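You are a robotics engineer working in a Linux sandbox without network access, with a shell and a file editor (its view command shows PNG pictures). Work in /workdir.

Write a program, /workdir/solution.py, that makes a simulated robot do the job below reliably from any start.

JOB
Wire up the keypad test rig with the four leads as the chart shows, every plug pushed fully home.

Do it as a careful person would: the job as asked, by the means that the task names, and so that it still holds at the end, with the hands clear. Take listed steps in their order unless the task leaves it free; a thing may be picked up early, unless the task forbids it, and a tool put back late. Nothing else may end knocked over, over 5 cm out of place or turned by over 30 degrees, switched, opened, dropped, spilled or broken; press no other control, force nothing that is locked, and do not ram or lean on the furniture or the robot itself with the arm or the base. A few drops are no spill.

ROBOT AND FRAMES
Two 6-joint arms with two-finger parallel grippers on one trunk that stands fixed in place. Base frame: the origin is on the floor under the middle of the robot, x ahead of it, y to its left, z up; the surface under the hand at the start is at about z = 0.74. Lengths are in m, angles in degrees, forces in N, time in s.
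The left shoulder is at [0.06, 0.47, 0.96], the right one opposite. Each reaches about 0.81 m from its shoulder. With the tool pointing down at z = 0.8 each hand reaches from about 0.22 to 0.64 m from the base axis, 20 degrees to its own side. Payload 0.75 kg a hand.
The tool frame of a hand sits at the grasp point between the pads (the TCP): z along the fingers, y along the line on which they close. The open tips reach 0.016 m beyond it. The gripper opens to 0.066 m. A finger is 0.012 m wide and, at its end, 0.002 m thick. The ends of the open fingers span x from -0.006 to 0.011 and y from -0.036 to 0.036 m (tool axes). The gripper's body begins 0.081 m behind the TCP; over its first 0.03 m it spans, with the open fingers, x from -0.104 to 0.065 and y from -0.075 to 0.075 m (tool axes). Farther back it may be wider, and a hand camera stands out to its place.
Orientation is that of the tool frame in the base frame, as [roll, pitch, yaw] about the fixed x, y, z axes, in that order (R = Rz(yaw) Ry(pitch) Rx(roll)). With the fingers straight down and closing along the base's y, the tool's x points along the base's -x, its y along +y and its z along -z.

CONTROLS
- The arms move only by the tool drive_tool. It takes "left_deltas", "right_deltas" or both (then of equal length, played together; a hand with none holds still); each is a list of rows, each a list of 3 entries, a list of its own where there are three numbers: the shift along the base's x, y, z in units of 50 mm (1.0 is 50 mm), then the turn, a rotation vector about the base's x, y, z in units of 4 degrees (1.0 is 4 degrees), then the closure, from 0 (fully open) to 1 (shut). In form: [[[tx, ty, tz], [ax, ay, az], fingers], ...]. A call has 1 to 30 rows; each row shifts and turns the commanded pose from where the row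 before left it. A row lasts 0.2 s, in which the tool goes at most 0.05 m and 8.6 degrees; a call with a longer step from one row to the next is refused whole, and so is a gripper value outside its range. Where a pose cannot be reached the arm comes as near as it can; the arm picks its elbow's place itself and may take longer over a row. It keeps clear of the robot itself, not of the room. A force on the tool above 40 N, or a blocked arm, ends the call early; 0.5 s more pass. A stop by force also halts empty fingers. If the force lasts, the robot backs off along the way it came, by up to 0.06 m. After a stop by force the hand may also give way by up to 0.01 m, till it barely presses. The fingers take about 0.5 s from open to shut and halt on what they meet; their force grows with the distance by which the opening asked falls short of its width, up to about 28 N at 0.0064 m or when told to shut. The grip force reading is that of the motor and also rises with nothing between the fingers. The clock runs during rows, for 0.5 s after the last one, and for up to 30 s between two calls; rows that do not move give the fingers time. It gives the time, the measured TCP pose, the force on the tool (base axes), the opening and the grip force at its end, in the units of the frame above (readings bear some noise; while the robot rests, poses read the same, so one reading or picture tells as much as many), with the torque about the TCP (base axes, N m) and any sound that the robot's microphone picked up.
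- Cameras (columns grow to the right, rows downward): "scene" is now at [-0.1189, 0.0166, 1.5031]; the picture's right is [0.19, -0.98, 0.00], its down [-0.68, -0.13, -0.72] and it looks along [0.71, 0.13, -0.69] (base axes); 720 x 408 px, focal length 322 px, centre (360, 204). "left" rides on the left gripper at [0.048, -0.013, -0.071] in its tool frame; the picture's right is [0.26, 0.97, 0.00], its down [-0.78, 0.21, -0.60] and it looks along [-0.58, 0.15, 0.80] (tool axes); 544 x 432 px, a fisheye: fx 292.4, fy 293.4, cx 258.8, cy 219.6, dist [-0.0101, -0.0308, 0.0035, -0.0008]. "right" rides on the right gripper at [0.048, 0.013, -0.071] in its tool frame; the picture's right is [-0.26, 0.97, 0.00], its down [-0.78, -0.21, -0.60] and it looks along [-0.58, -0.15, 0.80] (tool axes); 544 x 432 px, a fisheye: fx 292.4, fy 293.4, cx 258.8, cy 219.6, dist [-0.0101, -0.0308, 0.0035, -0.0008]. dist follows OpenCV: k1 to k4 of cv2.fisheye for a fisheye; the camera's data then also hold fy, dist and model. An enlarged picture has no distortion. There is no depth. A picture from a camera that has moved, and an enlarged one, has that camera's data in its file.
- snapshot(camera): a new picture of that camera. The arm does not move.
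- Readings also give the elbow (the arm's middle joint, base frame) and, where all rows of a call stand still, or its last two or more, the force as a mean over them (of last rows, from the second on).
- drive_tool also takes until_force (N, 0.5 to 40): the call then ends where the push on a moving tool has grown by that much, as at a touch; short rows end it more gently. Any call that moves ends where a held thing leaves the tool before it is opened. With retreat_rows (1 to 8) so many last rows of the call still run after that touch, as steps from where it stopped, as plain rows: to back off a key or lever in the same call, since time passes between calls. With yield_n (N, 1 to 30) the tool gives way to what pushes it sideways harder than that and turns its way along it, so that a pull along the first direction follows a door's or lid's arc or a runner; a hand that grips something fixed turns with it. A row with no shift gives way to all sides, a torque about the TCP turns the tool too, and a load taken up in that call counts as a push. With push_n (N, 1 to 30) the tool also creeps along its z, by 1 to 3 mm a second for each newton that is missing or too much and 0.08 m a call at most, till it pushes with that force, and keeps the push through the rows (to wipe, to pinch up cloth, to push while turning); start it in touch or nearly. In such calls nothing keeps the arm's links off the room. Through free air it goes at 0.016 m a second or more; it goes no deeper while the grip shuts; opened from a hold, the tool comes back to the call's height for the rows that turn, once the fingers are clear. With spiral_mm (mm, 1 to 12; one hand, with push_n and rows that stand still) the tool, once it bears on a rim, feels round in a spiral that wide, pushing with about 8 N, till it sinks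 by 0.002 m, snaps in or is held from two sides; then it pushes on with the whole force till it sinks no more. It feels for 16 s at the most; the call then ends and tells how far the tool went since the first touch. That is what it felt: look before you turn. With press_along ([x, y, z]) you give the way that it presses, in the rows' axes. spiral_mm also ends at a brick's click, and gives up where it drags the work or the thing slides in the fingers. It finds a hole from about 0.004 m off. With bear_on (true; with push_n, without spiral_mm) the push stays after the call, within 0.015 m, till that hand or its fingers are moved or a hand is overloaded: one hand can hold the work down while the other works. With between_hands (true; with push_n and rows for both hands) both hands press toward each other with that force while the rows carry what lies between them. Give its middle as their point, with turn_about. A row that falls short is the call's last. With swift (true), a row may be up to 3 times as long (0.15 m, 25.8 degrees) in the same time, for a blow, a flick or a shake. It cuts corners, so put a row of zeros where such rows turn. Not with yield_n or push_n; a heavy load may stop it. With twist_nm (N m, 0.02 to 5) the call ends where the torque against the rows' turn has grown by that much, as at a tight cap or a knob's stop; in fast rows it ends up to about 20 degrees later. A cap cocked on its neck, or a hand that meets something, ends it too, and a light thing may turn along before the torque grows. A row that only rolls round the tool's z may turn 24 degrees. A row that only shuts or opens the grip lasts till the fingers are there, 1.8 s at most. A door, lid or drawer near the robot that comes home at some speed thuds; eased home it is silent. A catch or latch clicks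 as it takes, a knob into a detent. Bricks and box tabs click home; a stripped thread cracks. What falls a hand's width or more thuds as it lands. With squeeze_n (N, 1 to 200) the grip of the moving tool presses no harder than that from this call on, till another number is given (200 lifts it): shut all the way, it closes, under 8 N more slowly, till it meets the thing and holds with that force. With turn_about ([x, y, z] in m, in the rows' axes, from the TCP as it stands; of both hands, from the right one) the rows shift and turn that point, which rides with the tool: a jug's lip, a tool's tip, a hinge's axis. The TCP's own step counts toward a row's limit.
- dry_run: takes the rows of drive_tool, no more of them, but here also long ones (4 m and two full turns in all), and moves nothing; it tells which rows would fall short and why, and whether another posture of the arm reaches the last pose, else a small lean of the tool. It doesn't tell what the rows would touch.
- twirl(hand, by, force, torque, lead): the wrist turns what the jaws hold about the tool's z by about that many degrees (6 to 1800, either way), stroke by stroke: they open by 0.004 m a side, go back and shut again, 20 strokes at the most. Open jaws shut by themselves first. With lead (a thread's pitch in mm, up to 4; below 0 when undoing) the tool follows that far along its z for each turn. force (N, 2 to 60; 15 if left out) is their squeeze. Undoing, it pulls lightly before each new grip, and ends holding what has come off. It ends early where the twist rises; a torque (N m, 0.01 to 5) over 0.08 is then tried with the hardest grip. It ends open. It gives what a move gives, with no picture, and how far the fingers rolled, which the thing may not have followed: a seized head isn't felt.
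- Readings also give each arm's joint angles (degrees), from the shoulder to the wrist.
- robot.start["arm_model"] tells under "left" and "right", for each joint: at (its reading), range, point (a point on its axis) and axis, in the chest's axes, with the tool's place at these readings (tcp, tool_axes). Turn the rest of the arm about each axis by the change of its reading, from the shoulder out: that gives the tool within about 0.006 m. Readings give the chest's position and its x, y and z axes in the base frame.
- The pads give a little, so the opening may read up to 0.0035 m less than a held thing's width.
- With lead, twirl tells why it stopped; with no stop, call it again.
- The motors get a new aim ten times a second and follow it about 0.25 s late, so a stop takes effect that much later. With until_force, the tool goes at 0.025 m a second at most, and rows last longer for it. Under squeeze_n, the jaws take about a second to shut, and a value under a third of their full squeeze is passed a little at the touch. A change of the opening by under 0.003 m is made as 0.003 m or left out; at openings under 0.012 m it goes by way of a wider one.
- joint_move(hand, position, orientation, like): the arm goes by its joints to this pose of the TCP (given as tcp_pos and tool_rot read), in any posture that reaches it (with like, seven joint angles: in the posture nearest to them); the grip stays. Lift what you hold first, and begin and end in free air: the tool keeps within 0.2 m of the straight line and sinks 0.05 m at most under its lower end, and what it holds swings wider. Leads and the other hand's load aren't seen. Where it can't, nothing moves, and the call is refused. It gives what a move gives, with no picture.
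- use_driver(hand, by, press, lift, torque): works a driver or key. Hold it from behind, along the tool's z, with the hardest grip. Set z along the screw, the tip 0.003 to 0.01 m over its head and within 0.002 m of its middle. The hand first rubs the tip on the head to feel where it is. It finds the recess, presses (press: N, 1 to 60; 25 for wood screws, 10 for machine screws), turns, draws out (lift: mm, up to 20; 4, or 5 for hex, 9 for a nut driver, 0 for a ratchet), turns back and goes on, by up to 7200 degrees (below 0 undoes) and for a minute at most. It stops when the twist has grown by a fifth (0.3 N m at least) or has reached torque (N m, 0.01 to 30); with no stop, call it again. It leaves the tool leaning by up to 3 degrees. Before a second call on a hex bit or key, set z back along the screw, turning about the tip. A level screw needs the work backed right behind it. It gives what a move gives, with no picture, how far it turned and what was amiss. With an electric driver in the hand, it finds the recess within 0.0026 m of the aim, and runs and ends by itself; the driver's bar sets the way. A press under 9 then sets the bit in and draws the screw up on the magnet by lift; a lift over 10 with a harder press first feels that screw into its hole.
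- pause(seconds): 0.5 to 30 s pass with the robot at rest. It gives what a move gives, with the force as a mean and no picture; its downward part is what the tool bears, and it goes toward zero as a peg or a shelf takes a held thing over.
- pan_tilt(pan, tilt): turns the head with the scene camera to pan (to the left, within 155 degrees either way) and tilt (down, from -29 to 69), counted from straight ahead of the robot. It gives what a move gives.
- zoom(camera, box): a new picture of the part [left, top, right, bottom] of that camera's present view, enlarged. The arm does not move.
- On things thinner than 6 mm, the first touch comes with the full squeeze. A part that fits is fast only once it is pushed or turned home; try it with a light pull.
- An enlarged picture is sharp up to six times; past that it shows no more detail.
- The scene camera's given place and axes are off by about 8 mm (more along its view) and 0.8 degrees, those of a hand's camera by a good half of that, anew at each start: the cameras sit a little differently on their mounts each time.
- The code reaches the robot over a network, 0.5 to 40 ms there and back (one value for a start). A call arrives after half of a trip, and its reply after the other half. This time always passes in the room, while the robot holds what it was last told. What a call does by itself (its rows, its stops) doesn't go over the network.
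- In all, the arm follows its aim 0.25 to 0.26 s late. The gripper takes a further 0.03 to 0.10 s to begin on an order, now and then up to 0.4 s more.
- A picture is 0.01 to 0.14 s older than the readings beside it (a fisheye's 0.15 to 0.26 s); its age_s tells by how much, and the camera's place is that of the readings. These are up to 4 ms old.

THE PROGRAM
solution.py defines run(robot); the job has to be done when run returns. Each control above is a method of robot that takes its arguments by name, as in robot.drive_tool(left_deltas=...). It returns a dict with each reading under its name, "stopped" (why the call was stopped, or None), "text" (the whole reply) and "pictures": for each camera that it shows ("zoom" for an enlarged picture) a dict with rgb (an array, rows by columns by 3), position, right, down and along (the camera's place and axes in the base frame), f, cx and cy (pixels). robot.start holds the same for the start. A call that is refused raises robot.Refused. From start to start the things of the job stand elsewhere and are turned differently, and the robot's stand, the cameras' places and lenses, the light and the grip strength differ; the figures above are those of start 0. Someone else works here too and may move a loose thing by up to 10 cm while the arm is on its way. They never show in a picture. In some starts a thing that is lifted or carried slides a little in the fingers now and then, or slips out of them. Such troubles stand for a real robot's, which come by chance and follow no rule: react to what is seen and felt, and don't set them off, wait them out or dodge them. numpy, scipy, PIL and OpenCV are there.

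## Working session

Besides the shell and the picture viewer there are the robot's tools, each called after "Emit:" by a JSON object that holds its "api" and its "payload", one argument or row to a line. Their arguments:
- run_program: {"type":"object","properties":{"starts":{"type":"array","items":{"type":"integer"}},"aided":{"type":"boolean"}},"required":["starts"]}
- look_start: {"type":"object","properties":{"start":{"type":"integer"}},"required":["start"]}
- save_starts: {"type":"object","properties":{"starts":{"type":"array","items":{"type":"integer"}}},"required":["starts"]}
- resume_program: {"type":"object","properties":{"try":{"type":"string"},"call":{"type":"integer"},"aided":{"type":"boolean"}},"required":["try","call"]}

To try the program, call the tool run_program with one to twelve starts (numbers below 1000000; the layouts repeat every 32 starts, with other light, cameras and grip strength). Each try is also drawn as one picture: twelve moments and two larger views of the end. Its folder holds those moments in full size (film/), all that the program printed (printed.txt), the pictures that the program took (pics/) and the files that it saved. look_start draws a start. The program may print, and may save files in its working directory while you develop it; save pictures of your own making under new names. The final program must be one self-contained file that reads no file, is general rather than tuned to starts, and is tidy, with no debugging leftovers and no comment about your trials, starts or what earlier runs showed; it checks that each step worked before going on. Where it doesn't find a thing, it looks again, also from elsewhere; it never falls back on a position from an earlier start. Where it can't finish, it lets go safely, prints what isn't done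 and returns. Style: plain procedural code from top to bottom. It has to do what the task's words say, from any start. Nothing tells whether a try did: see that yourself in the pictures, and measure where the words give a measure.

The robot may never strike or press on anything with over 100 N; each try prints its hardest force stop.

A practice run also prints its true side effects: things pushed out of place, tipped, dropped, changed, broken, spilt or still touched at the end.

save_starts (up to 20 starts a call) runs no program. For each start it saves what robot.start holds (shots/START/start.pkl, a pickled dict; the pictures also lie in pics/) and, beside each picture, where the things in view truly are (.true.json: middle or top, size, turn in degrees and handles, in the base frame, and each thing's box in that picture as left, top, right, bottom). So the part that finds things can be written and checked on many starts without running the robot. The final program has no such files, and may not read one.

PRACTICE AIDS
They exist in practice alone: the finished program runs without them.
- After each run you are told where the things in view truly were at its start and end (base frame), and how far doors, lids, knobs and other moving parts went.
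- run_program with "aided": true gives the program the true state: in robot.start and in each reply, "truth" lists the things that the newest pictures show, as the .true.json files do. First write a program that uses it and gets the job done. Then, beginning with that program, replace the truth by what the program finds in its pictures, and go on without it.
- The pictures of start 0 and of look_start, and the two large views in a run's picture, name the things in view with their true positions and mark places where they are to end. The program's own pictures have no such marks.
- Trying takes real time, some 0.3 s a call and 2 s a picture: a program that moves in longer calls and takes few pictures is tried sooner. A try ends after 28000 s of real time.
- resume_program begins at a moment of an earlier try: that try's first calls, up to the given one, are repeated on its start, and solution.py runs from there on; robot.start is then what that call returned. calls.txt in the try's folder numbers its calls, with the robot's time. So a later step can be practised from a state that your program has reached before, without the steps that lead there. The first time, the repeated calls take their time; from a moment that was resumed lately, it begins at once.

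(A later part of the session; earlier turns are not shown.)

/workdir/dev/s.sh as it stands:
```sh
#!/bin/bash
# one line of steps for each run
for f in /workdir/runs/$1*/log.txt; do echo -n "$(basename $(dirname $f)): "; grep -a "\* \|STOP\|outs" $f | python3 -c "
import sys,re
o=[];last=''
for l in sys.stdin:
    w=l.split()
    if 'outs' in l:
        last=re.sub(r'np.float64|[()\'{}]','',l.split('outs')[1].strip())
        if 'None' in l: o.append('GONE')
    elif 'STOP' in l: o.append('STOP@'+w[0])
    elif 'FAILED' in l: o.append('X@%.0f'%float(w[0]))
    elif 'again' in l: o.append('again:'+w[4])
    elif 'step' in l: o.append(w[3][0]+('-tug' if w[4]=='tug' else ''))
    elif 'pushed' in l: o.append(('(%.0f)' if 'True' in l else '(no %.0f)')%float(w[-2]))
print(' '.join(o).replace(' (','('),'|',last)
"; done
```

Emit:
{"api": "run_program", "payload": {
  "starts": [32,40,41,42,43,44,45,46,47]
}}

```text
start 32: the program ran to its end; ended at 599 s after 453 calls; force stops 1, the hardest at 40 N; side effects: none; picture: runs/050_start32/film.png
truly, at the start (base frame, m): red lead middle [0.485, 0.048, 0.743]; red plug middle [0.476, 0.23, 0.746], turned 3.0 degrees; red plug middle [0.493, -0.133, 0.746], turned -177.0 degrees; yellow lead middle [0.424, 0.209, 0.743]; yellow plug middle [0.448, 0.446, 0.746], turned -6.0 degrees; yellow plug middle [0.4, -0.028, 0.746], turned 175.0 degrees; green lead middle [0.333, 0.155, 0.743]; green plug middle [0.33, 0.394, 0.746], turned 1.0 degrees; green plug middle [0.336, -0.084, 0.746], turned -179.0 degrees; blue lead middle [0.388, 0.122, 0.742]; blue plug middle [0.386, 0.395, 0.746], turned 0.0 degrees; blue plug middle [0.39, -0.151, 0.746], turned -179.0 degrees
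truly, at the end (base frame, m): red lead middle [0.416, -0.051, 0.766]; red plug middle [0.51, -0.103, 0.785], turned -92.0 degrees; red plug middle [0.511, -0.013, 0.785], turned -90.0 degrees; yellow lead middle [0.391, 0.216, 0.761]; yellow plug middle [0.512, 0.289, 0.785], turned -90.0 degrees; yellow plug middle [0.512, 0.143, 0.785], turned -90.0 degrees; green lead middle [0.395, 0.142, 0.763]; green plug middle [0.513, 0.237, 0.785], turned -90.0 degrees; green plug middle [0.513, 0.039, 0.785], turned -90.0 degrees; blue lead middle [0.39, 0.242, 0.758]; blue plug middle [0.512, 0.393, 0.785], turned -90.0 degrees; blue plug middle [0.512, 0.091, 0.785], turned -90.0 degrees; top frame middle [0.46, -0.442, 0.761], turned -90.0 degrees; green membrane middle [0.46, -0.53, 0.757], turned -90.0 degrees; parts rest middle [0.46, -0.53, 0.748], turned -90.0 degrees; blue dome sheet middle [0.46, -0.618, 0.759], turned -90.0 degrees

start 40: the program ran to its end; ended at 716 s after 565 calls; force stops 0; side effects: none; picture: runs/050_start40/film.png
truly, at the start (base frame, m): red lead middle [0.461, 0.152, 0.743]; red plug middle [0.49, 0.332, 0.746], turned -9.0 degrees; red plug middle [0.431, -0.027, 0.746], turned 171.0 degrees; yellow lead middle [0.398, 0.157, 0.743]; yellow plug middle [0.417, 0.394, 0.746], turned -4.0 degrees; yellow plug middle [0.356, -0.077, 0.747], turned 162.0 degrees; green lead middle [0.34, 0.229, 0.746]; green plug middle [0.309, 0.462, 0.746], turned -161.0 degrees; green plug middle [0.335, -0.009, 0.746], turned 1.0 degrees; blue lead middle [0.367, 0.069, 0.742]; blue plug middle [0.31, 0.336, 0.746], turned 12.0 degrees; blue plug middle [0.419, -0.2, 0.746], turned -168.0 degrees; top frame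 middle [0.46, -0.392, 0.761], turned -90.0 degrees
truly, at the end (base frame, m): red lead middle [0.416, 0.0, 0.767]; red plug middle [0.51, -0.053, 0.785], turned -94.0 degrees; red plug middle [0.51, 0.038, 0.785], turned -92.0 degrees; yellow lead middle [0.396, 0.252, 0.759]; yellow plug middle [0.512, 0.339, 0.785], turned -90.0 degrees; yellow plug middle [0.512, 0.193, 0.785], turned -90.0 degrees; green lead middle [0.401, 0.214, 0.765]; green plug middle [0.513, 0.287, 0.785], turned -90.0 degrees; green plug middle [0.513, 0.089, 0.785], turned -87.0 degrees; blue lead middle [0.394, 0.274, 0.759]; blue plug middle [0.512, 0.443, 0.785], turned -90.0 degrees; blue plug middle [0.512, 0.141, 0.785], turned -90.0 degrees; top frame middle [0.46, -0.392, 0.761], turned -90.0 degrees; green membrane middle [0.46, -0.48, 0.757], turned -90.0 degrees; parts rest middle [0.46, -0.48, 0.748], turned -90.0 degrees; blue dome sheet middle [0.46, -0.568, 0.759], turned -90.0 degrees

start 41: the program ran to its end; ended at 641 s after 472 calls; force stops 0; side effects: none; picture: runs/050_start41/film.png
truly, at the start (base frame, m): red lead middle [0.427, 0.087, 0.743]; red plug middle [0.405, 0.268, 0.746], turned 7.0 degrees; red plug middle [0.449, -0.093, 0.746], turned -173.0 degrees; yellow lead middle [0.335, -0.015, 0.743]; yellow plug middle [0.334, 0.223, 0.746], turned 0.0 degrees; yellow plug middle [0.335, -0.254, 0.746], turned -180.0 degrees; green lead middle [0.378, 0.141, 0.743]; green plug middle [0.349, 0.378, 0.746], turned 7.0 degrees; green plug middle [0.408, -0.096, 0.746], turned -173.0 degrees; blue lead middle [0.284, 0.14, 0.742]; blue plug middle [0.311, 0.412, 0.746], turned -6.0 degrees; blue plug middle [0.255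, -0.132, 0.746], turned 174.0 degrees; top frame middle [0.41, -0.442, 0.761], turned -90.0 degrees; wiring chart middle [0.759, 0.1, 0.99], turned -90.0 degrees
truly, at the end (base frame, m): red lead middle [0.374, -0.026, 0.77]; red plug middle [0.459, -0.104, 0.785], turned -91.0 degrees; red plug middle [0.46, -0.012, 0.785], turned -93.0 degrees; yellow lead middle [0.345, 0.216, 0.763]; yellow plug middle [0.462, 0.289, 0.785], turned -90.0 degrees; yellow plug middle [0.463, 0.143, 0.785], turned -90.0 degrees; green lead middle [0.351, 0.161, 0.761]; green plug middle [0.463, 0.237, 0.785], turned -90.0 degrees; green plug middle [0.463, 0.039, 0.785], turned -90.0 degrees; blue lead middle [0.342, 0.239, 0.757]; blue plug middle [0.462, 0.393, 0.785], turned -90.0 degrees; blue plug middle [0.462, 0.091, 0.785], turned -90.0 degrees; top frame middle [0.41, -0.442, 0.761], turned -90.0 degrees; green membrane middle [0.41, -0.53, 0.757], turned -90.0 degrees; parts rest middle [0.41, -0.53, 0.748], turned -90.0 degrees; blue dome sheet middle [0.41, -0.618, 0.759], turned -90.0 degrees

start 42: the program ran to its end; ended at 723 s after 524 calls; force stops 1, the hardest at 40 N; side effects: none; picture: runs/050_start42/film.png
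truly, at the start (base frame, m): red lead middle [0.445, 0.01, 0.743]; red plug middle [0.48, 0.187, 0.746], turned -5.0 degrees; red plug middle [0.416, -0.17, 0.746], turned 174.0 degrees; yellow lead middle [0.432, 0.051, 0.743]; yellow plug middle [0.405, 0.282, 0.746], turned -6.0 degrees; yellow plug middle [0.474, -0.181, 0.746], turned -175.0 degrees; green lead middle [0.424, 0.036, 0.745]; green plug middle [0.47, 0.268, 0.746], turned -1.0 degrees; green plug middle [0.357, -0.193, 0.746], turned 166.0 degrees; blue lead middle [0.279, -0.008, 0.742]; blue plug middle [0.291, 0.265, 0.746], turned -3.0 degrees; blue plug middle [0.265, -0.281, 0.746], turned 177.0 degrees; wiring chart middle [0.809, 0.1, 0.99], turned -90.0 degrees
truly, at the end (base frame, m): red lead middle [0.436, -0.02, 0.765]; red plug middle [0.51, -0.011, 0.786], turned 86.0 degrees; red plug middle [0.51, -0.103, 0.784], turned 87.0 degrees; yellow lead middle [0.432, 0.153, 0.766]; yellow plug middle [0.512, 0.289, 0.785], turned -89.0 degrees; yellow plug middle [0.512, 0.143, 0.785], turned -90.0 degrees; green lead middle [0.399, 0.141, 0.759]; green plug middle [0.513, 0.237, 0.785], turned -89.0 degrees; green plug middle [0.513, 0.039, 0.785], turned -90.0 degrees; blue lead middle [0.389, 0.242, 0.759]; blue plug middle [0.512, 0.393, 0.785], turned -90.0 degrees; blue plug middle [0.512, 0.091, 0.785], turned -91.0 degrees; top frame middle [0.46, -0.442, 0.761], turned -90.0 degrees; green membrane middle [0.46, -0.53, 0.757], turned -90.0 degrees; parts rest middle [0.46, -0.53, 0.748], turned -90.0 degrees; blue dome sheet middle [0.46, -0.618, 0.759], turned -90.0 degrees

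start 43: the program ran to its end; ended at 624 s after 462 calls; force stops 0; side effects: none; picture: runs/050_start43/film.png
truly, at the start (base frame, m): red lead middle [0.431, 0.061, 0.743]; red plug middle [0.419, 0.242, 0.746], turned 4.0 degrees; red plug middle [0.443, -0.12, 0.746], turned -176.0 degrees; yellow lead middle [0.353, 0.029, 0.743]; yellow plug middle [0.36, 0.268, 0.746], turned -2.0 degrees; yellow plug middle [0.346, -0.209, 0.746], turned 178.0 degrees; green lead middle [0.312, 0.136, 0.743]; green plug middle [0.306, 0.373, 0.746], turned -5.0 degrees; green plug middle [0.339, -0.102, 0.746], turned -176.0 degrees; blue lead middle [0.281, 0.036, 0.742]; blue plug middle [0.274, 0.31, 0.746], turned 2.0 degrees; blue plug middle [0.292, -0.238, 0.746], turned -178.0 degrees; wiring chart middle [0.759, 0.1, 0.99], turned -90.0 degrees
truly, at the end (base frame, m): red lead middle [0.365, -0.052, 0.766]; red plug middle [0.46, -0.103, 0.785], turned -92.0 degrees; red plug middle [0.461, -0.013, 0.785], turned -90.0 degrees; yellow lead middle [0.345, 0.207, 0.757]; yellow plug middle [0.462, 0.289, 0.785], turned -90.0 degrees; yellow plug middle [0.462, 0.143, 0.785], turned -89.0 degrees; green lead middle [0.348, 0.151, 0.761]; green plug middle [0.463, 0.237, 0.785], turned -90.0 degrees; green plug middle [0.463, 0.039, 0.785], turned -90.0 degrees; blue lead middle [0.339, 0.242, 0.76]; blue plug middle [0.462, 0.393, 0.785], turned -90.0 degrees; blue plug middle [0.462, 0.091, 0.785], turned -90.0 degrees; top frame middle [0.41, -0.442, 0.761], turned -90.0 degrees; green membrane middle [0.41, -0.53, 0.757], turned -90.0 degrees; parts rest middle [0.41, -0.53, 0.748], turned -90.0 degrees; blue dome sheet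 middle [0.41, -0.618, 0.759], turned -90.0 degrees

start 44: the program ran to its end; ended at 754 s after 588 calls; force stops 0; side effects: none; picture: runs/050_start44/film.png
truly, at the start (base frame, m): red lead middle [0.415, -0.013, 0.743]; red plug middle [0.392, 0.167, 0.746], turned 13.0 degrees; red plug middle [0.415, -0.194, 0.746], turned 178.0 degrees; yellow lead middle [0.37, 0.017, 0.743]; yellow plug middle [0.389, 0.255, 0.746], turned -6.0 degrees; yellow plug middle [0.35, -0.221, 0.746], turned 175.0 degrees; green lead middle [0.443, 0.025, 0.743]; green plug middle [0.423, 0.263, 0.746], turned 6.0 degrees; green plug middle [0.463, -0.213, 0.746], turned -175.0 degrees; blue lead middle [0.332, 0.172, 0.742]; blue plug middle [0.376, 0.442, 0.746], turned -9.0 degrees; blue plug middle [0.287, -0.098, 0.746], turned 171.0 degrees; top frame middle [0.46, -0.442, 0.761], turned -90.0 degrees
truly, at the end (base frame, m): red lead middle [0.45, -0.006, 0.771]; red plug middle [0.51, -0.102, 0.785], turned -96.0 degrees; red plug middle [0.51, -0.012, 0.785], turned 81.0 degrees; yellow lead middle [0.419, 0.165, 0.765]; yellow plug middle [0.512, 0.289, 0.785], turned -89.0 degrees; yellow plug middle [0.512, 0.143, 0.785], turned -89.0 degrees; green lead middle [0.397, 0.142, 0.757]; green plug middle [0.513, 0.237, 0.785], turned -90.0 degrees; green plug middle [0.513, 0.039, 0.785], turned -90.0 degrees; blue lead middle [0.411, 0.206, 0.761]; blue plug middle [0.512, 0.393, 0.785], turned -89.0 degrees; blue plug middle [0.512, 0.091, 0.785], turned -89.0 degrees; top frame middle [0.46, -0.442, 0.761], turned -90.0 degrees; green membrane middle [0.46, -0.53, 0.757], turned -90.0 degrees; parts rest middle [0.46,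 -0.53, 0.748], turned -90.0 degrees; blue dome sheet middle [0.46, -0.618, 0.759], turned -90.0 degrees

start 45: the program ran to its end; ended at 565 s after 433 calls; force stops 0; side effects: none; picture: runs/050_start45/film.png
truly, at the start (base frame, m): red lead middle [0.419, 0.175, 0.743]; red plug middle [0.425, 0.357, 0.746], turned -2.0 degrees; red plug middle [0.413, -0.006, 0.746], turned 178.0 degrees; yellow lead middle [0.329, 0.189, 0.743]; yellow plug middle [0.322, 0.426, 0.746], turned 3.0 degrees; yellow plug middle [0.345, -0.047, 0.747], turned -168.0 degrees; green lead middle [0.38, 0.179, 0.743]; green plug middle [0.376, 0.418, 0.746], turned 1.0 degrees; green plug middle [0.384, -0.06, 0.746], turned -179.0 degrees; blue lead middle [0.343, 0.072, 0.742]; blue plug middle [0.361, 0.344, 0.746], turned -1.0 degrees; blue plug middle [0.318, -0.2, 0.746], turned 175.0 degrees; wiring chart middle [0.763, 0.103, 0.99], turned -91.0 degrees
truly, at the end (base frame, m): red lead middle [0.375, -0.044, 0.764]; red plug middle [0.46, -0.103, 0.785], turned -92.0 degrees; red plug middle [0.461, -0.013, 0.784], turned 93.0 degrees; yellow lead middle [0.344, 0.203, 0.765]; yellow plug middle [0.462, 0.289, 0.785], turned -90.0 degrees; yellow plug middle [0.462, 0.143, 0.785], turned -90.0 degrees; green lead middle [0.35, 0.151, 0.758]; green plug middle [0.463, 0.237, 0.785], turned -89.0 degrees; green plug middle [0.463, 0.039, 0.785], turned -90.0 degrees; blue lead middle [0.342, 0.227, 0.758]; blue plug middle [0.462, 0.393, 0.785], turned -89.0 degrees; blue plug middle [0.462, 0.091, 0.785], turned -90.0 degrees; top frame middle [0.41, -0.442, 0.761], turned -90.0 degrees; green membrane middle [0.41, -0.53, 0.757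], turned -90.0 degrees; parts rest middle [0.41, -0.53, 0.748], turned -90.0 degrees; blue dome sheet middle [0.41, -0.618, 0.759], turned -90.0 degrees

start 46: the program ran to its end; ended at 608 s after 454 calls; force stops 0; side effects: none; picture: runs/050_start46/film.png
truly, at the start (base frame, m): red lead middle [0.405, 0.157, 0.744]; red plug middle [0.393, 0.337, 0.746], turned 8.0 degrees; red plug middle [0.383, -0.022, 0.746], turned 170.0 degrees; yellow lead middle [0.402, 0.087, 0.743]; yellow plug middle [0.361, 0.32, 0.746], turned 5.0 degrees; yellow plug middle [0.444, -0.146, 0.746], turned -170.0 degrees; green lead middle [0.341, 0.271, 0.743]; green plug middle [0.363, 0.509, 0.746], turned -5.0 degrees; green plug middle [0.324, 0.033, 0.746], turned 175.0 degrees; blue lead middle [0.239, 0.213, 0.742]; blue plug middle [0.225, 0.486, 0.746], turned 3.0 degrees; blue plug middle [0.253, -0.061, 0.746], turned -177.0 degrees; green membrane middle [0.41, -0.43, 0.757], turned -90.0 degrees; blue dome sheet middle [0.41, -0.518, 0.759], turned -90.0 degrees; parts rest middle [0.41, -0.43, 0.748], turned -90.0 degrees; top frame middle [0.41, -0.342, 0.761], turned -90.0 degrees
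truly, at the end (base frame, m): red lead middle [0.367, 0.054, 0.763]; red plug middle [0.46, 0.087, 0.783], turned 78.0 degrees; red plug middle [0.461, -0.004, 0.785], turned -92.0 degrees; yellow lead middle [0.342, 0.304, 0.761]; yellow plug middle [0.462, 0.389, 0.785], turned -90.0 degrees; yellow plug middle [0.463, 0.243, 0.785], turned -90.0 degrees; green lead middle [0.359, 0.273, 0.763]; green plug middle [0.463, 0.337, 0.785], turned -90.0 degrees; green plug middle [0.463, 0.139, 0.785], turned -88.0 degrees; blue lead middle [0.339, 0.347, 0.761]; blue plug middle [0.462, 0.493, 0.784], turned -90.0 degrees; blue plug middle [0.462, 0.191, 0.785], turned -90.0 degrees; top frame middle [0.41, -0.342, 0.761], turned -90.0 degrees; green membrane middle [0.41, -0.43, 0.757], turned -90.0 degrees; parts rest middle [0.41, -0.43, 0.748], turned -90.0 degrees; blue dome sheet middle [0.41, -0.518, 0.759], turned -90.0 degrees

start 47: the program ran to its end; ended at 658 s after 499 calls; force stops 1, the hardest at 40 N; side effects: none; picture: runs/050_start47/film.png
truly, at the start (base frame, m): red lead middle [0.491, 0.059, 0.743]; red plug middle [0.503, 0.24, 0.746], turned -7.0 degrees; red plug middle [0.495, -0.123, 0.746], turned -176.0 degrees; yellow lead middle [0.385, 0.192, 0.743]; yellow plug middle [0.37, 0.43, 0.746], turned 3.0 degrees; yellow plug middle [0.399, -0.046, 0.746], turned -177.0 degrees; green lead middle [0.447, 0.074, 0.743]; green plug middle [0.484, 0.31, 0.746], turned -8.0 degrees; green plug middle [0.411, -0.162, 0.746], turned 171.0 degrees; blue lead middle [0.342, 0.228, 0.742]; blue plug middle [0.35, 0.501, 0.746], turned -2.0 degrees; blue plug middle [0.333, -0.046, 0.746], turned 178.0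 degrees
truly, at the end (base frame, m): red lead middle [0.416, -0.048, 0.766]; red plug middle [0.51, -0.103, 0.785], turned -93.0 degrees; red plug middle [0.51, -0.012, 0.784], turned -97.0 degrees; yellow lead middle [0.391, 0.223, 0.761]; yellow plug middle [0.512, 0.289, 0.785], turned -90.0 degrees; yellow plug middle [0.512, 0.143, 0.785], turned -90.0 degrees; green lead middle [0.4, 0.156, 0.76]; green plug middle [0.513, 0.237, 0.785], turned -91.0 degrees; green plug middle [0.513, 0.039, 0.785], turned -90.0 degrees; blue lead middle [0.39, 0.243, 0.758]; blue plug middle [0.512, 0.393, 0.785], turned -90.0 degrees; blue plug middle [0.512, 0.091, 0.784], turned -90.0 degrees; top frame middle [0.46, -0.442, 0.761], turned -90.0 degrees; green membrane middle [0.46, -0.53, 0.757], turned -90.0 degrees; parts rest middle [0.46, -0.53, 0.748], turned -90.0 degrees; blue dome sheet middle [0.46, -0.618, 0.759], turned -90.0 degrees
```

```bash
/workdir/dev/s.sh 050; cd /workdir/runs; for f in 050*/log.txt; do grep -a "pull\|held" $f | awk '/pull/{gsub(/[][]/," ");l=sprintf("%.0f",sqrt($4*$4+$5*$5+$6*$6))} /held/{if(l!="")printf "%s ",l; l=""}'; echo -n "| "; done
```

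```text
050_start32: y(7) y(11) b(6) b(11) r STOP@380.4(13) r(23) g(8) g(13) | C: 0.1, ROWS: 0.2, A: 0.0, COLS: 0.3, 5 V: -0.1, LAMP: -0.4, TRIG: -0.6, START: -0.2
050_start40: r(no 15)(no 15) STOP@189.1(9) r(15) y(9) y(8) b(9) b-tug b(8) g(9) g(11) again:5(no 11) | 5 V: 0.0, LAMP: -0.2, C: 0.3, ROWS: -0.0, A: 0.5, COLS: 0.2, TRIG: -0.4, START: -0.1
050_start41: r(18) r(17) g(9) g(13) y(9) y-tug y(9) b(8) b(9) | 5 V: 0.9, LAMP: 0.5, TRIG: -0.6, START: -0.2, C: 0.2, ROWS: -0.1, A: 0.2, COLS: 0.3
050_start42: r-tug y(6) y-tug y-tug g-tug y(8) g(7) g(11) r STOP@519.8(6) r(13) b(8) b(8) | C: 0.6, ROWS: -0.1, TRIG: -0.2, START: -0.1, 5 V: 0.4, LAMP: -0.3, A: 0.4, COLS: 0.2
050_start43: y(9) y(9) r(18) r(13) g(11) g X@417 g(14) b(7) b(12) | C: 0.3, ROWS: 0.4, 5 V: 0.4, LAMP: -0.2, TRIG: -0.4, START: -0.1, A: 0.1, COLS: 0.3
050_start44: g(9) g-tug g(14) b(8) b(13) y(8) y(9) r STOP@542.1 STOP@564.0 STOP@601.9 STOP@623.0 STOP@660.7(18) r(19) | TRIG: -0.3, START: -0.1, A: 0.3, COLS: 0.4, C: 0.5, ROWS: 0.3, 5 V: 0.6, LAMP: 0.7
050_start45: g(9) g(13) b(11) b(11) y(8) y(11) r(19) r(13) | TRIG: -0.3, START: -0.0, A: 0.3, COLS: 0.3, C: 0.2, ROWS: 0.5, 5 V: 0.3, LAMP: 0.3
050_start46: y(9) y(9) r(14) r(13) g(8) g(11) b-tug b(9) b(9) | C: 0.3, ROWS: -0.1, LAMP: 0.9, 5 V: -0.2, TRIG: -0.5, START: -0.1, A: 0.6, COLS: 0.5
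050_start47: r-tug X@70 r-tug r(23) STOP@175.6 r(15) g(9) g(12) y(8) y(12) b(8) b(11) GONE g-tug STOP@651.6 X@652 | 5 V: 0.3, LAMP: 0.6, TRIG: -0.5, START: -0.1, C: 0.4, ROWS: 0.4, A: 0.2, COLS: 0.5
14 6 12 8 | 9 11 10 6 | 14 11 9 10 | 11 15 15 14 | 13 9 15 9 | 9 11 8 | 10 14 13 | 4 14 7 11 | 13 5 9 12 | 
```

```bash
cd /workdir; ls; ls dev; wc -l dev/p*.py; cat dev/s.sh
```

```text
dev
pics
runs
shots
solution.py
start0
__pycache__
a.py
ba0.py
build.py
dbg.py
devsol.py
ev.py
exp.py
kin.py
lib.py
names.py
old
old2
old3
old4
old5
p1_vision.py
p2_rig.py
p2b_bench.py
p3_motion.py
p4_setup.py
p5_plan.py
p6_plug.py
p7_insert.py
p8_job.py
p9_run.py
q.pkl
q.py
q2.py
q3.pkl
q3.py
r1.py
reg0.py
reg1.py
s.sh
t.py
t2.py
t3.py
u.py
viz.py
watch.py
wig.py
  221 dev/p1_vision.py
  180 dev/p2_rig.py
   76 dev/p2b_bench.py
  166 dev/p3_motion.py
  144 dev/p4_setup.py
  183 dev/p5_plan.py
   78 dev/p6_plug.py
  143 dev/p7_insert.py
  276 dev/p8_job.py
   17 dev/p9_run.py
 1484 total
#!/bin/bash
# one line of steps for each run
for f in /workdir/runs/$1*/log.txt; do echo -n "$(basename $(dirname $f)): "; grep -a "\* \|STOP\|outs" $f | python3 -c "
import sys,re
o=[];last=''
for l in sys.stdin:
    w=l.split()
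    if 'outs' in l:
        last=re.sub(r'np.float64|[()\'{}]','',l.split('outs')[1].strip())
        if 'None' in l: o.append('GONE')
    elif 'STOP' in l: o.append('STOP@'+w[0])
    elif 'FAILED' in l: o.append('X@%.0f'%float(w[0]))
    elif 'again' in l: o.append('again:'+w[4])
    elif 'step' in l: o.append(w[3][0]+('-tug' if w[4]=='tug' else ''))
    elif 'pushed' in l: o.append(('(%.0f)' if 'True' in l else '(no %.0f)')%float(w[-2]))
print(' '.join(o).replace(' (','('),'|',last)
"; done
```

```bash
cd /workdir/dev; cat p7_insert.py p8_job.py p9_run.py
```

```text
from p6_plug import *

STRIDE = 0.0025
DETENT = 0.005  # the last stretch, which takes the firm push
LOOSE = 0.002  # a plug that stands out farther no longer holds


def tip_offset(colour, name, held):
    """Where the held plug's tip lies from the mouth of a socket."""
    return apply(tool_pose() @ held, [PLUGS[colour]["pin"], 0, 0]) - state["sockets"][name]


def see_mouth(colour, name, held):
    """Looks at the held plug and its socket and corrects the bias; gives the plug in the tool's frame, or None."""
    held, picture = see_held(colour, held)
    if held is not None:
        likely, shift = match_socket(picture, name, colour, held, 12)
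        ray = unit(state["sockets"][name] + 0.01 * UP - hand_camera()[:3, 3])
        if likely > 0.17:
            state["bias"] = shifted(state["bias"], shift - ray * (ray @ shift))
        debug("  miss", tip_offset(colour, name, held) * 1000, pp(tool_pose() @ held), tip=colour, socket=name)
    return held


def well_held(held):
    """Whether the plug sits in the fingers so that it can be pushed home."""
    if held is None:
        return False
    grasp = inverse(held)
    return 12 < aim_angles(grasp)[1] < 40 and -0.021 < apply(grasp, [0.002, 0, 0.016])[0] < -0.008


def line_up(colour, name, held, roll):
    """Steers the held plug till its tip is just before the socket; gives the plug in the tool's frame, or None."""
    for distance in (0.046, 0.038, 0.031, 0.025, 0.02, 0.016, 0.0125, 0.009):
        if distance > 0.022:
            move(seat_pose(name, PLUGS[colour]["pin"] + distance, roll) @ inverse(held), pace=0.006)
        else:
            drive([np.r_[-(tip_offset(colour, name, held) + distance * AHEAD) * [1, 0.7, 0.7], 0, 0, 0]] + rest(2))
        debug("  at", tip_offset(colour, name, held) * 1000)
        if distance in (0.038, 0.02, 0.009):
            held = see_mouth(colour, name, held)
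            if not well_held(held):
                return None
    return held


def spring(held, force):
    """The wind-up of the joints that puts this force on the held plug without canting it."""
    return wind_up(np.r_[force, np.cross(read_pose()[:3, :3] @ held[:3, 3], force)])


def rocking(colour, held, push, sway):
    """Offsets of the command that lead the plug's rear once round its tip while it is pushed."""
    arm = -read_pose()[:3, :3] @ apply(held, [PLUGS[colour]["pin"], 0, 0])
    offsets = []
    for side in sway * np.vstack([ring(0, 1, 8)[:, [0, 2, 1]], np.zeros(3)]):
        lean = np.cross(side, AHEAD) * np.radians(2)
        offsets.append(np.r_[np.cross(lean, arm), lean] + spring(held, push * AHEAD + 2 * side))
    return np.array(offsets)


def push_home(colour, name, held, target, least_depth, most, sway):
    """Feeds the plug in, rocks it under a growing push till it snaps, and takes the push off; tells whether it snapped."""
    tip, progress, push, snapped = tip_offset(colour, name, held), STRIDE, 0.0, False
    for _ in range(40):
        before = spring(held, push * AHEAD) - np.r_[progress * AHEAD, 0, 0, 0]
        error = target - tip[1:]
        centring = np.r_[0, 0.6 * (error - np.clip(error, -0.0008, 0.0008) * (push > 1 or tip[0] > 0.002)), 0, 0, 0]
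        if push < 3:
            push += (STRIDE - progress) / spring(held, AHEAD)[0]
        else:
            push += 2.5 if sway else 1.2
        offsets = rocking(colour, held, push, sway) if sway and push > 5 else [spring(held, push * AHEAD)]
        reply = drive(np.diff([before, *(offsets + centring[None])], axis=0))
        progress, tip = (tip_offset(colour, name, held) - tip)[0], tip_offset(colour, name, held)
        snapped = "heard: snap" in reply["text"]
        debug("  push", tip * 1000, push, tool_force(), aim_angles(tool_pose()), extra(reply)[:1])
        if reply["stopped"]:
            return snapped
        astray = np.linalg.norm(tip[1:]) > 0.006 or tip[0] > PLUGS[colour]["pin"] + 0.007
        if snapped or astray or push > (most if tip[0] > least_depth else 13):
            break
    debug("* pushed", name, snapped, tip * 1000, push, sway)
    pushes = np.r_[push, [push + 3 * snapped] * 3, np.linspace(push, 0, 6), 0]
    return "heard: snap" in drive(np.diff([spring(held, newtons * AHEAD) for newtons in pushes], axis=0))["text"] or snapped


def press_in(colour, name, held, target, least_depth):
    """Pushes till the plug snaps, once more if it sticks in the hole; tells whether it snapped."""
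    for sway in PLUGS[colour]["sway"]:
        snapped = push_home(colour, name, held, target, least_depth, 25, sway)
        if snapped or not max(least_depth, 0.003) < tip_offset(colour, name, held)[0] < PLUGS[colour]["pin"] + 0.005:
            break
    return snapped


def leave_plug(colour):
    set_gap(grasp_gap(colour))
    pose = tool_pose()
    move(shifted(pose, -0.02 * pose[:3, 2]), shifted(pose, -0.07 * pose[:3, 2]), pace=0.01)


def plug_in(colour, name, held):
    """Carries the held plug to its socket and pushes it home; tells whether that worked."""
    state["bias"], pin = state["local"][name], PLUGS[colour]["pin"]
    roll = least_roll(name, state["bias"], inverse(held))
    move(shifted(seat_pose(name, 0.08, roll) @ inverse(held), UP * (CARRY_HEIGHT - SOCKET_HEIGHT + 0.012)), pace=0.02)
    for attempt, target in enumerate(([0, 0.3], [0, 0.3], [0, 1.4], [0, -0.8], [1, 0.3], [-1, 0.3])):
        held = line_up(colour, name, held, roll)
        if held is None:
            break
        debug("  lined", save=(colour, name, held))
        if press_in(colour, name, held, np.array(target) / 1000, pin - DETENT - 0.002 if attempt < 2 else 0):
            state["snapped"][name] = colour
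            state["tried"] = [entry for entry in state["tried"] if entry[0] not in (colour, name)]
            leave_plug(colour)
            return True
        for _ in range(12):
            depth = tip_offset(colour, name, held)[0]
            if depth > -0.02:
                move(seat_pose(name, pin - depth + 0.006, roll) @ inverse(held), pace=0.003)
    move(shifted(tool_pose(), -0.04 * AHEAD), pace=0.01)
    return False


def push_again(colour, name, out):
    """Takes hold of a plug that stands out of its socket and pushes it home."""
    state["bias"], grasp = state["local"][name], grasp_pose(state["tilt"][name])
    plug = seat_pose(name, out, least_roll(name, state["bias"], grasp))
    tool = plug @ grasp
    want_gap(grasp_gap(colour) + 0.004)
    move(shifted(tool, 0.03 * UP - 0.09 * tool[:3, 2]), pace=0.03)
    for back in (0.05, 0.035, 0.02, 0.02, 0.01, 0.0, 0.0):
        move(shifted(tool, -back * tool[:3, 2]), pace=0.006)
        if back > 0.015:
            seen, share, _ = see_plug(colour, plug, 0.04, [0.02, 0.03, 0.03, 0.005, 0.005, 0.005])
            if share > 0.5:
                state["bias"] = shifted(state["bias"], seen[:3, 3] - plug[:3, 3])
    set_gap(0)
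    if holds(colour):
        push_home(colour, name, inverse(tool_pose()) @ plug, np.zeros(2), 0, 25 if out > LOOSE else 10, PLUGS[colour]["sway"][0])
    leave_plug(colour)
from p7_insert import *

MOST_STEPS = 45
POOR = 9  # a step that costs more is done only when a closer look finds no better one


def rise():
    pose = tool_pose()
    return as_read(shifted(pose, UP * max(0.0, TRAVEL_Z - pose[2, 3])), state["bias"])


def check_plugs():
    """Parks the hand and sees which of the plugs that snapped in are still there; gives how far each stands out."""
    travel(rise(), PARKED["left"], pace=0.04)
    if not state["snapped"]:
        return {}
    picture = boxes_picture(state["rig_in_head"])
    outs = {name: stands_out(picture, name, colour) for name, colour in state["snapped"].items()}
    debug("outs", {name: out if out is None else round(out * 1000, 1) for name, out in outs.items()})
    state["seated"] = {name: colour for name, colour in state["snapped"].items() if outs[name] is not None}
    return {name: outs[name] for name in state["seated"]}


def survey_from_head():
    """Gives, for each colour, where the bench map shows its lead."""
    rig = state["rig_in_head"]
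    view = bench_map([close_up("scene", apply(rig, [-0.165, y, -0.04]), 0.175) for y in (-0.18, 0.29)], rig)
    debug("survey", map=view)
    return lead_scores(view, state["bench"]["scene"])


def survey_from_hand(heading):
    """The same for a part of the bench from the hand's camera, which also sees behind the robot's platform."""
    state["bias"] = local_bias([0, 0.1, 0])
    want_gap(OPEN_GAP)
    travel(frame(aim(heading, 0), [0.28, 0.25, 0.95]), pace=0.04)
    view = bench_map([call("snapshot", camera="left")["pictures"]["left"]], inverse(hand_camera()))
    debug("hand survey", map=view)
    return lead_scores(view, state["bench"]["left"])


def inward(point, most):
    """A shift of at most so much from a point toward the free middle of the bench."""
    return AHEAD * np.clip(BENCH_MIDDLE - point[0], -most, most)


def touch_down():
    """Lowers the hand till it bears on the bench; tells whether nothing else stopped it."""
    for _ in range(4):
        height = read_pose()[2, 3]
        if drive(rest(7), push_n=5, press_along=[0, 0, -1])["stopped"]:
            return False
        debug("  touch", (height - read_pose()[2, 3]) * 1000, tool_pose()[:3, 3] * 1000, tool_force())
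        if height - read_pose()[2, 3] < 0.0015:
            break
    return True


def let_go(gap):
    """Opens the fingers where they are and lifts them clear."""
    set_gap(gap)
    pose = tool_pose()
    move(shifted(pose, 0.02 * UP), shifted(pose, inward(pose[:3, 3], 0.025) + 0.07 * UP))


def pick_plug(colour, plug, grasp):
    """Takes a plug that lies on the bench and lifts it; gives its pose in the tool's frame, or None."""
    state["bias"] = local_bias(plug[:3, 3])
    gap, away = grasp_gap(colour), inward(plug[:3, 3], 0.035)
    want_gap(0.045)
    above = shifted(plug @ grasp, away)
    move(shifted(above, UP * (TRAVEL_Z - above[2, 3])), pace=0.04)
    for shift, half, leeway in ((away + [0, 0, 0.055], 0.06, 0.04), (away / 3 + [0, 0, 0.03], 0.04, 0.015),
                                ([0, 0, 0.019], 0.035, 0.01)):
        if not move(shifted(plug @ grasp, shift)):
            return None
        seen, share, _ = see_plug(colour, plug, half, [0.06, 0.06, 0.15, 0.02, 0.02, 0.02])
        debug("  off", pp(inverse(plug) @ seen))
        if share < 0.45 or np.linalg.norm(difference(plug, seen)[:3]) > leeway:
            note(colour, "unseen", plug)
            return None
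        plug = seen
        want_gap(gap + 0.004)
    want_gap(gap)
    for _ in range(2):
        move(shifted(plug @ grasp, [0, 0, 0.016]), pace=0.01)
    if not (move(shifted(plug @ grasp, [0, 0, 0.004]), pace=0.004) and touch_down()):
        return None
    debug("  down", pp(inverse(plug) @ tool_pose() @ inverse(grasp)), tool_force())
    set_gap(0)
    debug("  shut", "%.4f" % finger_gap(), tool_force())
    if not holds(colour):
        return None
    pose = tool_pose()
    move(shifted(pose, [0, 0, 0.025]), shifted(pose, away + [0, 0, CARRY_HEIGHT]), pace=0.015)
    return see_held(colour, inverse(grasp_pose(aim_angles(grasp)[1])))[0]


def put_down(colour):
    """Lays what the fingers may hold on the free middle of the bench and lets go."""
    pose = tool_pose()
    if state["closure"] == 1 and finger_gap() > 0.004 and pose[2, 3] > 0.035 - SOCKET_HEIGHT:
        spot = [BENCH_MIDDLE, max(pose[1, 3], 0.0), 0.03 - SOCKET_HEIGHT]
        move(shifted(pose, inward(pose[:3, 3], 0.04)), frame(aim(*aim_angles(pose)[:2]), spot), pace=0.015)
        touch_down()
    let_go(grasp_gap(colour) + 0.006)


def pull_toward(goal):
    """Shifts the hand toward a point with no more than a light pull, so that it stops where the lead is caught."""
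    for _ in range(8):
        way = goal - tool_pose()[:3, 3]
        distance = np.linalg.norm(way)
        if distance < 0.015:
            return
        drive(rest(min(int(distance / 0.004), 20)), push_n=6, press_along=unit(way).tolist())
        debug("  pull", distance * 1000, (goal - tool_pose()[:3, 3]) * 1000, aim_angles(tool_pose()), tool_force())
        if np.linalg.norm(goal - tool_pose()[:3, 3]) > distance - min(distance / 3, 0.02):
            return


def connect(colour, plug, grasp, name, draw):
    """Takes a plug from the bench to its socket, by way of a pose that draws the lead's other plug into the open."""
    held = pick_plug(colour, plug, grasp)
    if well_held(held) and draw is not None:
        pull_toward(draw[:3, 3])
    if not (well_held(held) and plug_in(colour, name, held)):
        debug("* FAILED")
        put_down(colour)


def see_cable(colour, guess):
    """The pose of a piece of cable, set right across its length by the hand's camera; None if it isn't there."""
    pose = inverse(hand_camera()) @ guess
    picture = close_up("left", pose[:3, 3], 0.05)
    along, across = np.mgrid[-12:13, -35:36] * 0.001
    view = sample(picture["rgb"], project(picture, apply(pose, np.stack([along, across, 0 * along], -1))))
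    score = cv2.GaussianBlur(colour_score(view, state["bench"]["left"], colour), (0, 0), 1.2) - 3 * np.abs(across)
    found = score.max(1) > 0.25
    debug("  cable", found.sum(), show=(picture, np.stack([along[:, 0], across[0, score.argmax(1)], 0 * along[:, 0]], -1)[found], pose))
    if found.sum() < 12:
        return None
    slope, offset = theilslopes(across[0, score.argmax(1)][found], along[found, 0])[:2]
    return nudged(guess, [0, 0, np.clip(np.arctan(slope), -0.2, 0.2), 0, offset, 0])


def pinch_cable(colour, lying, grasp, gap):
    """Sets the fingers on the bench astride a piece of cable and shuts them; tells whether they have it."""
    state["bias"] = local_bias(lying[:3, 3])
    cable, away = shifted(lying, -0.006 * UP), inward(lying[:3, 3], 0.025)
    want_gap(gap + 0.008)
    above = shifted(cable @ grasp, away)
    move(shifted(above, UP * (TRAVEL_Z - above[2, 3])), pace=0.04)
    for shift in (away + 0.045 * UP, away / 3 + 0.024 * UP):
        cable = see_cable(colour, cable) if move(shifted(cable @ grasp, shift)) else None
        if cable is None:
            return False
        want_gap(gap)
    for _ in range(3):
        for _ in range(2):
            move(shifted(cable @ grasp, 0.012 * UP), pace=0.01)
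        if not touch_down():
            return False
        lowest = min(apply(tool_pose(), hand_points(gap))[:, 2])
        cable = see_cable(colour, shifted(cable, UP * (lowest + 0.002 - cable[2, 3])))
        if cable is None:
            return False
        aside = (inverse(cable) @ tool_pose() @ inverse(grasp))[1, 3]
        debug("  aside", aside * 1000, aim_angles(tool_pose()), tool_pose()[:3, 3] * 1000, tool_force())
        if abs(aside) < 0.004:
            break
        move(shifted(tool_pose(), 0.02 * UP), pace=0.01)
    else:
        return False
    set_gap(0.013)
    touch_down()
    drive([wind_up([0, 0, -5, 0, 0, 0]) - np.r_[0.008 * abs(grasp[2, 1]) * UP, 0, 0, 0]])
    debug("  preload", tool_pose()[:3, 3] * 1000, tool_force())
    set_gap(0)
    debug("  cable gap", "%.4f" % finger_gap(), tool_pose()[:3, 3] * 1000, tool_force())
    return 0.0012 < finger_gap() < 0.0047


def tug(colour, cable, grasp, gap, goal):
    """Takes a lead by its cable and draws it to where its plug lies free."""
    if pinch_cable(colour, cable, grasp, gap):
        pose = tool_pose()
        there = shifted(goal, UP * (pose[2, 3] - goal[2, 3]))
        move(shifted(pose, inward(pose[:3, 3], 0.012) + 0.04 * UP), shifted(there, 0.04 * UP), shifted(there, 0.02 * UP),
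             pace=0.012)
        debug("  carried", "%.4f" % finger_gap())
        touch_down()
    else: debug("* FAILED")  # DEV
    let_go(CABLE_GAP)


def lead_steps(colour, scores, plugs, blocks):
    """What can be done for a lead now, each as (cost, action, the action's details)."""
    free = [name for name in state["wiring"][colour] if name not in state["seated"]]
    others = np.float32(np.max([scores[other] for other in PLUGS if other != colour], axis=0) > 0.3)
    for other in PLUGS:
        for plug in plugs[other] if other != colour else []:
            others = np.maximum(others, footprint(plug, -BODY, PLUGS[other]["pin"], 0.005))
    clutter = np.max([others] + [footprint(plug, -BODY, PLUGS[colour]["pin"], 0.005) for plug in plugs[colour]], axis=0)
    room = cv2.distanceTransform(np.uint8(others == 0), cv2.DIST_L2, 3) * np.float32(CELL)
    awkward = least_roll(free[-1], state["local"][free[-1]], grasp_pose(26)) < -25
    # Seated plugs would hem in the loose ones that lie just before them.
    hindrance = 3 * sum(plugs[other][0][0, 3] > -0.12 and -0.02 < plugs[other][0][1, 3] - SOCKETS[name] < 0.08
                        for name in free for other in PLUGS if other != colour and plugs[other])
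    steps = []
    for index, plug in enumerate(plugs[colour]):
        name = free[-1] if awkward else free[index]
        own = (scores[colour] > 0.3) * (1 - footprint(plug, -0.055, 0.02, PLUGS[colour]["half"][0] + 0.004))
        plan = plan_grasp(colour, plug, state["tilt"][name], np.maximum(others, own), blocks)
        trouble = POOR
        if plan:
            trouble = plan[0] + 4 * tried(colour, "connect", plug)
            later, draw = (POOR if len(free) == 2 else 0), None
            if len(plugs[colour]) == 2:
                later, draw = plan_draw(colour, name, plug, plan[1], plugs[colour][1 - index], room, blocks)
                later = later / 2 + hindrance + 5 * index
            steps.append((trouble + later, connect, (plug, plan[1], name, draw)))
        tugging = plan_tug(colour, plug, scores[colour], clutter, room, blocks) if trouble > 3.5 else None
        if tugging:
            urgent = len(free) == 2 and index == 0 and not plan
            steps.append((tugging[0] / 2 + (-3 if urgent else 4.5) + 5 * index + 2 * tried(colour, "tug"), tug, tugging[1:]))
    debug("  options", colour, [(plug[:2, 3] * 1000, round(aim_angles(plug @ grasp_pose(0))[0])) for plug in plugs[colour]], hindrance, [(round(float(o[0]), 1), o[1].__name__) for o in steps])
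    return steps


def next_step(scores):
    """The best thing to do now, as (cost, colour, action, details). A begun lead goes first, then those near the boxes."""
    blocks, steps, plugs, doubts = obstacles(), [], {}, {}
    for colour, ends in state["wiring"].items():
        count = sum(name not in state["seated"] for name in ends)
        found = [(30 * max(0.85 - quality, 0) + 3 * tried(colour, "unseen", plug) - quality / 100, plug)
                 for plug, quality in (find_plugs(scores, colour) if count else [])]
        found = sorted(found, key=lambda entry: entry[0])[:count]
        plugs[colour] = sorted((plug for _, plug in found), key=lambda plug: -plug[1, 3])
        doubts[colour] = max((doubt for doubt, _ in found), default=0)
    for colour in PLUGS:
        if plugs[colour]:
            wait = -2 if colour in state["seated"].values() else -40 * np.mean([plug[0, 3] for plug in plugs[colour]])
            wait += tried(colour, "connect") + doubts[colour]
            steps += [(cost + wait, cost + doubts[colour], colour, *step)
                      for cost, *step in lead_steps(colour, scores, plugs, blocks)]
    return min(steps, key=lambda step: step[0])[1:] if steps else (np.inf, None, None, None)


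def wire_up():
    """Looks, does the best step and looks again till all is wired; gives how far each seated plug stands out."""
    outs = check_plugs()
    for _ in range(MOST_STEPS):
        all_in = len(outs) == 2 * len(PLUGS)
        loose = [name for name, out in outs.items() if (out > LOOSE and tried(name, "push") < 3)
                 or (all_in and out > PLUGS[state["seated"][name]]["play"] and not tried(name, "push"))]
        if loose:
            name = loose[0]
            debug("* step again", name, outs[name] * 1000)
            note(name, "push", seat_pose(name, outs[name], 0))
            push_again(state["seated"][name], name, outs[name])
        elif all_in:
            break
        else:
            step = next_step(survey_from_head())
            for heading in (90, -90, 0):
                if step[0] > POOR:
                    step = min(step, next_step(survey_from_hand(heading)), key=lambda step: step[0])
            cost, colour, action, details = step
            if action is None:
                return check_plugs()
            debug("* step", colour, action.__name__, cost, details[0][:2, 3] * 1000, aim_angles(details[1]), details[2], None if details[3] is None else details[3][:2, 3] * 1000)
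            note(colour, action.__name__, details[0])
            action(colour, *details)
        outs = check_plugs()
    return outs
from p8_job import *


def run(robot):
    try:
        if not begin(robot):
            print("Not done: the boxes or the chart could not be made out, so nothing is wired.")
            return
        outs = wire_up()
    except robot.Refused as refusal:
        print("Not done: the robot refused a call:", refusal)
        set_gap(CABLE_GAP)
        return
    for colour, ends in state["wiring"].items():
        for name in ends:
            if outs.get(name, np.inf) > LOOSE:
                print(f"Not done: the {colour} lead is not home in {name}.")
```

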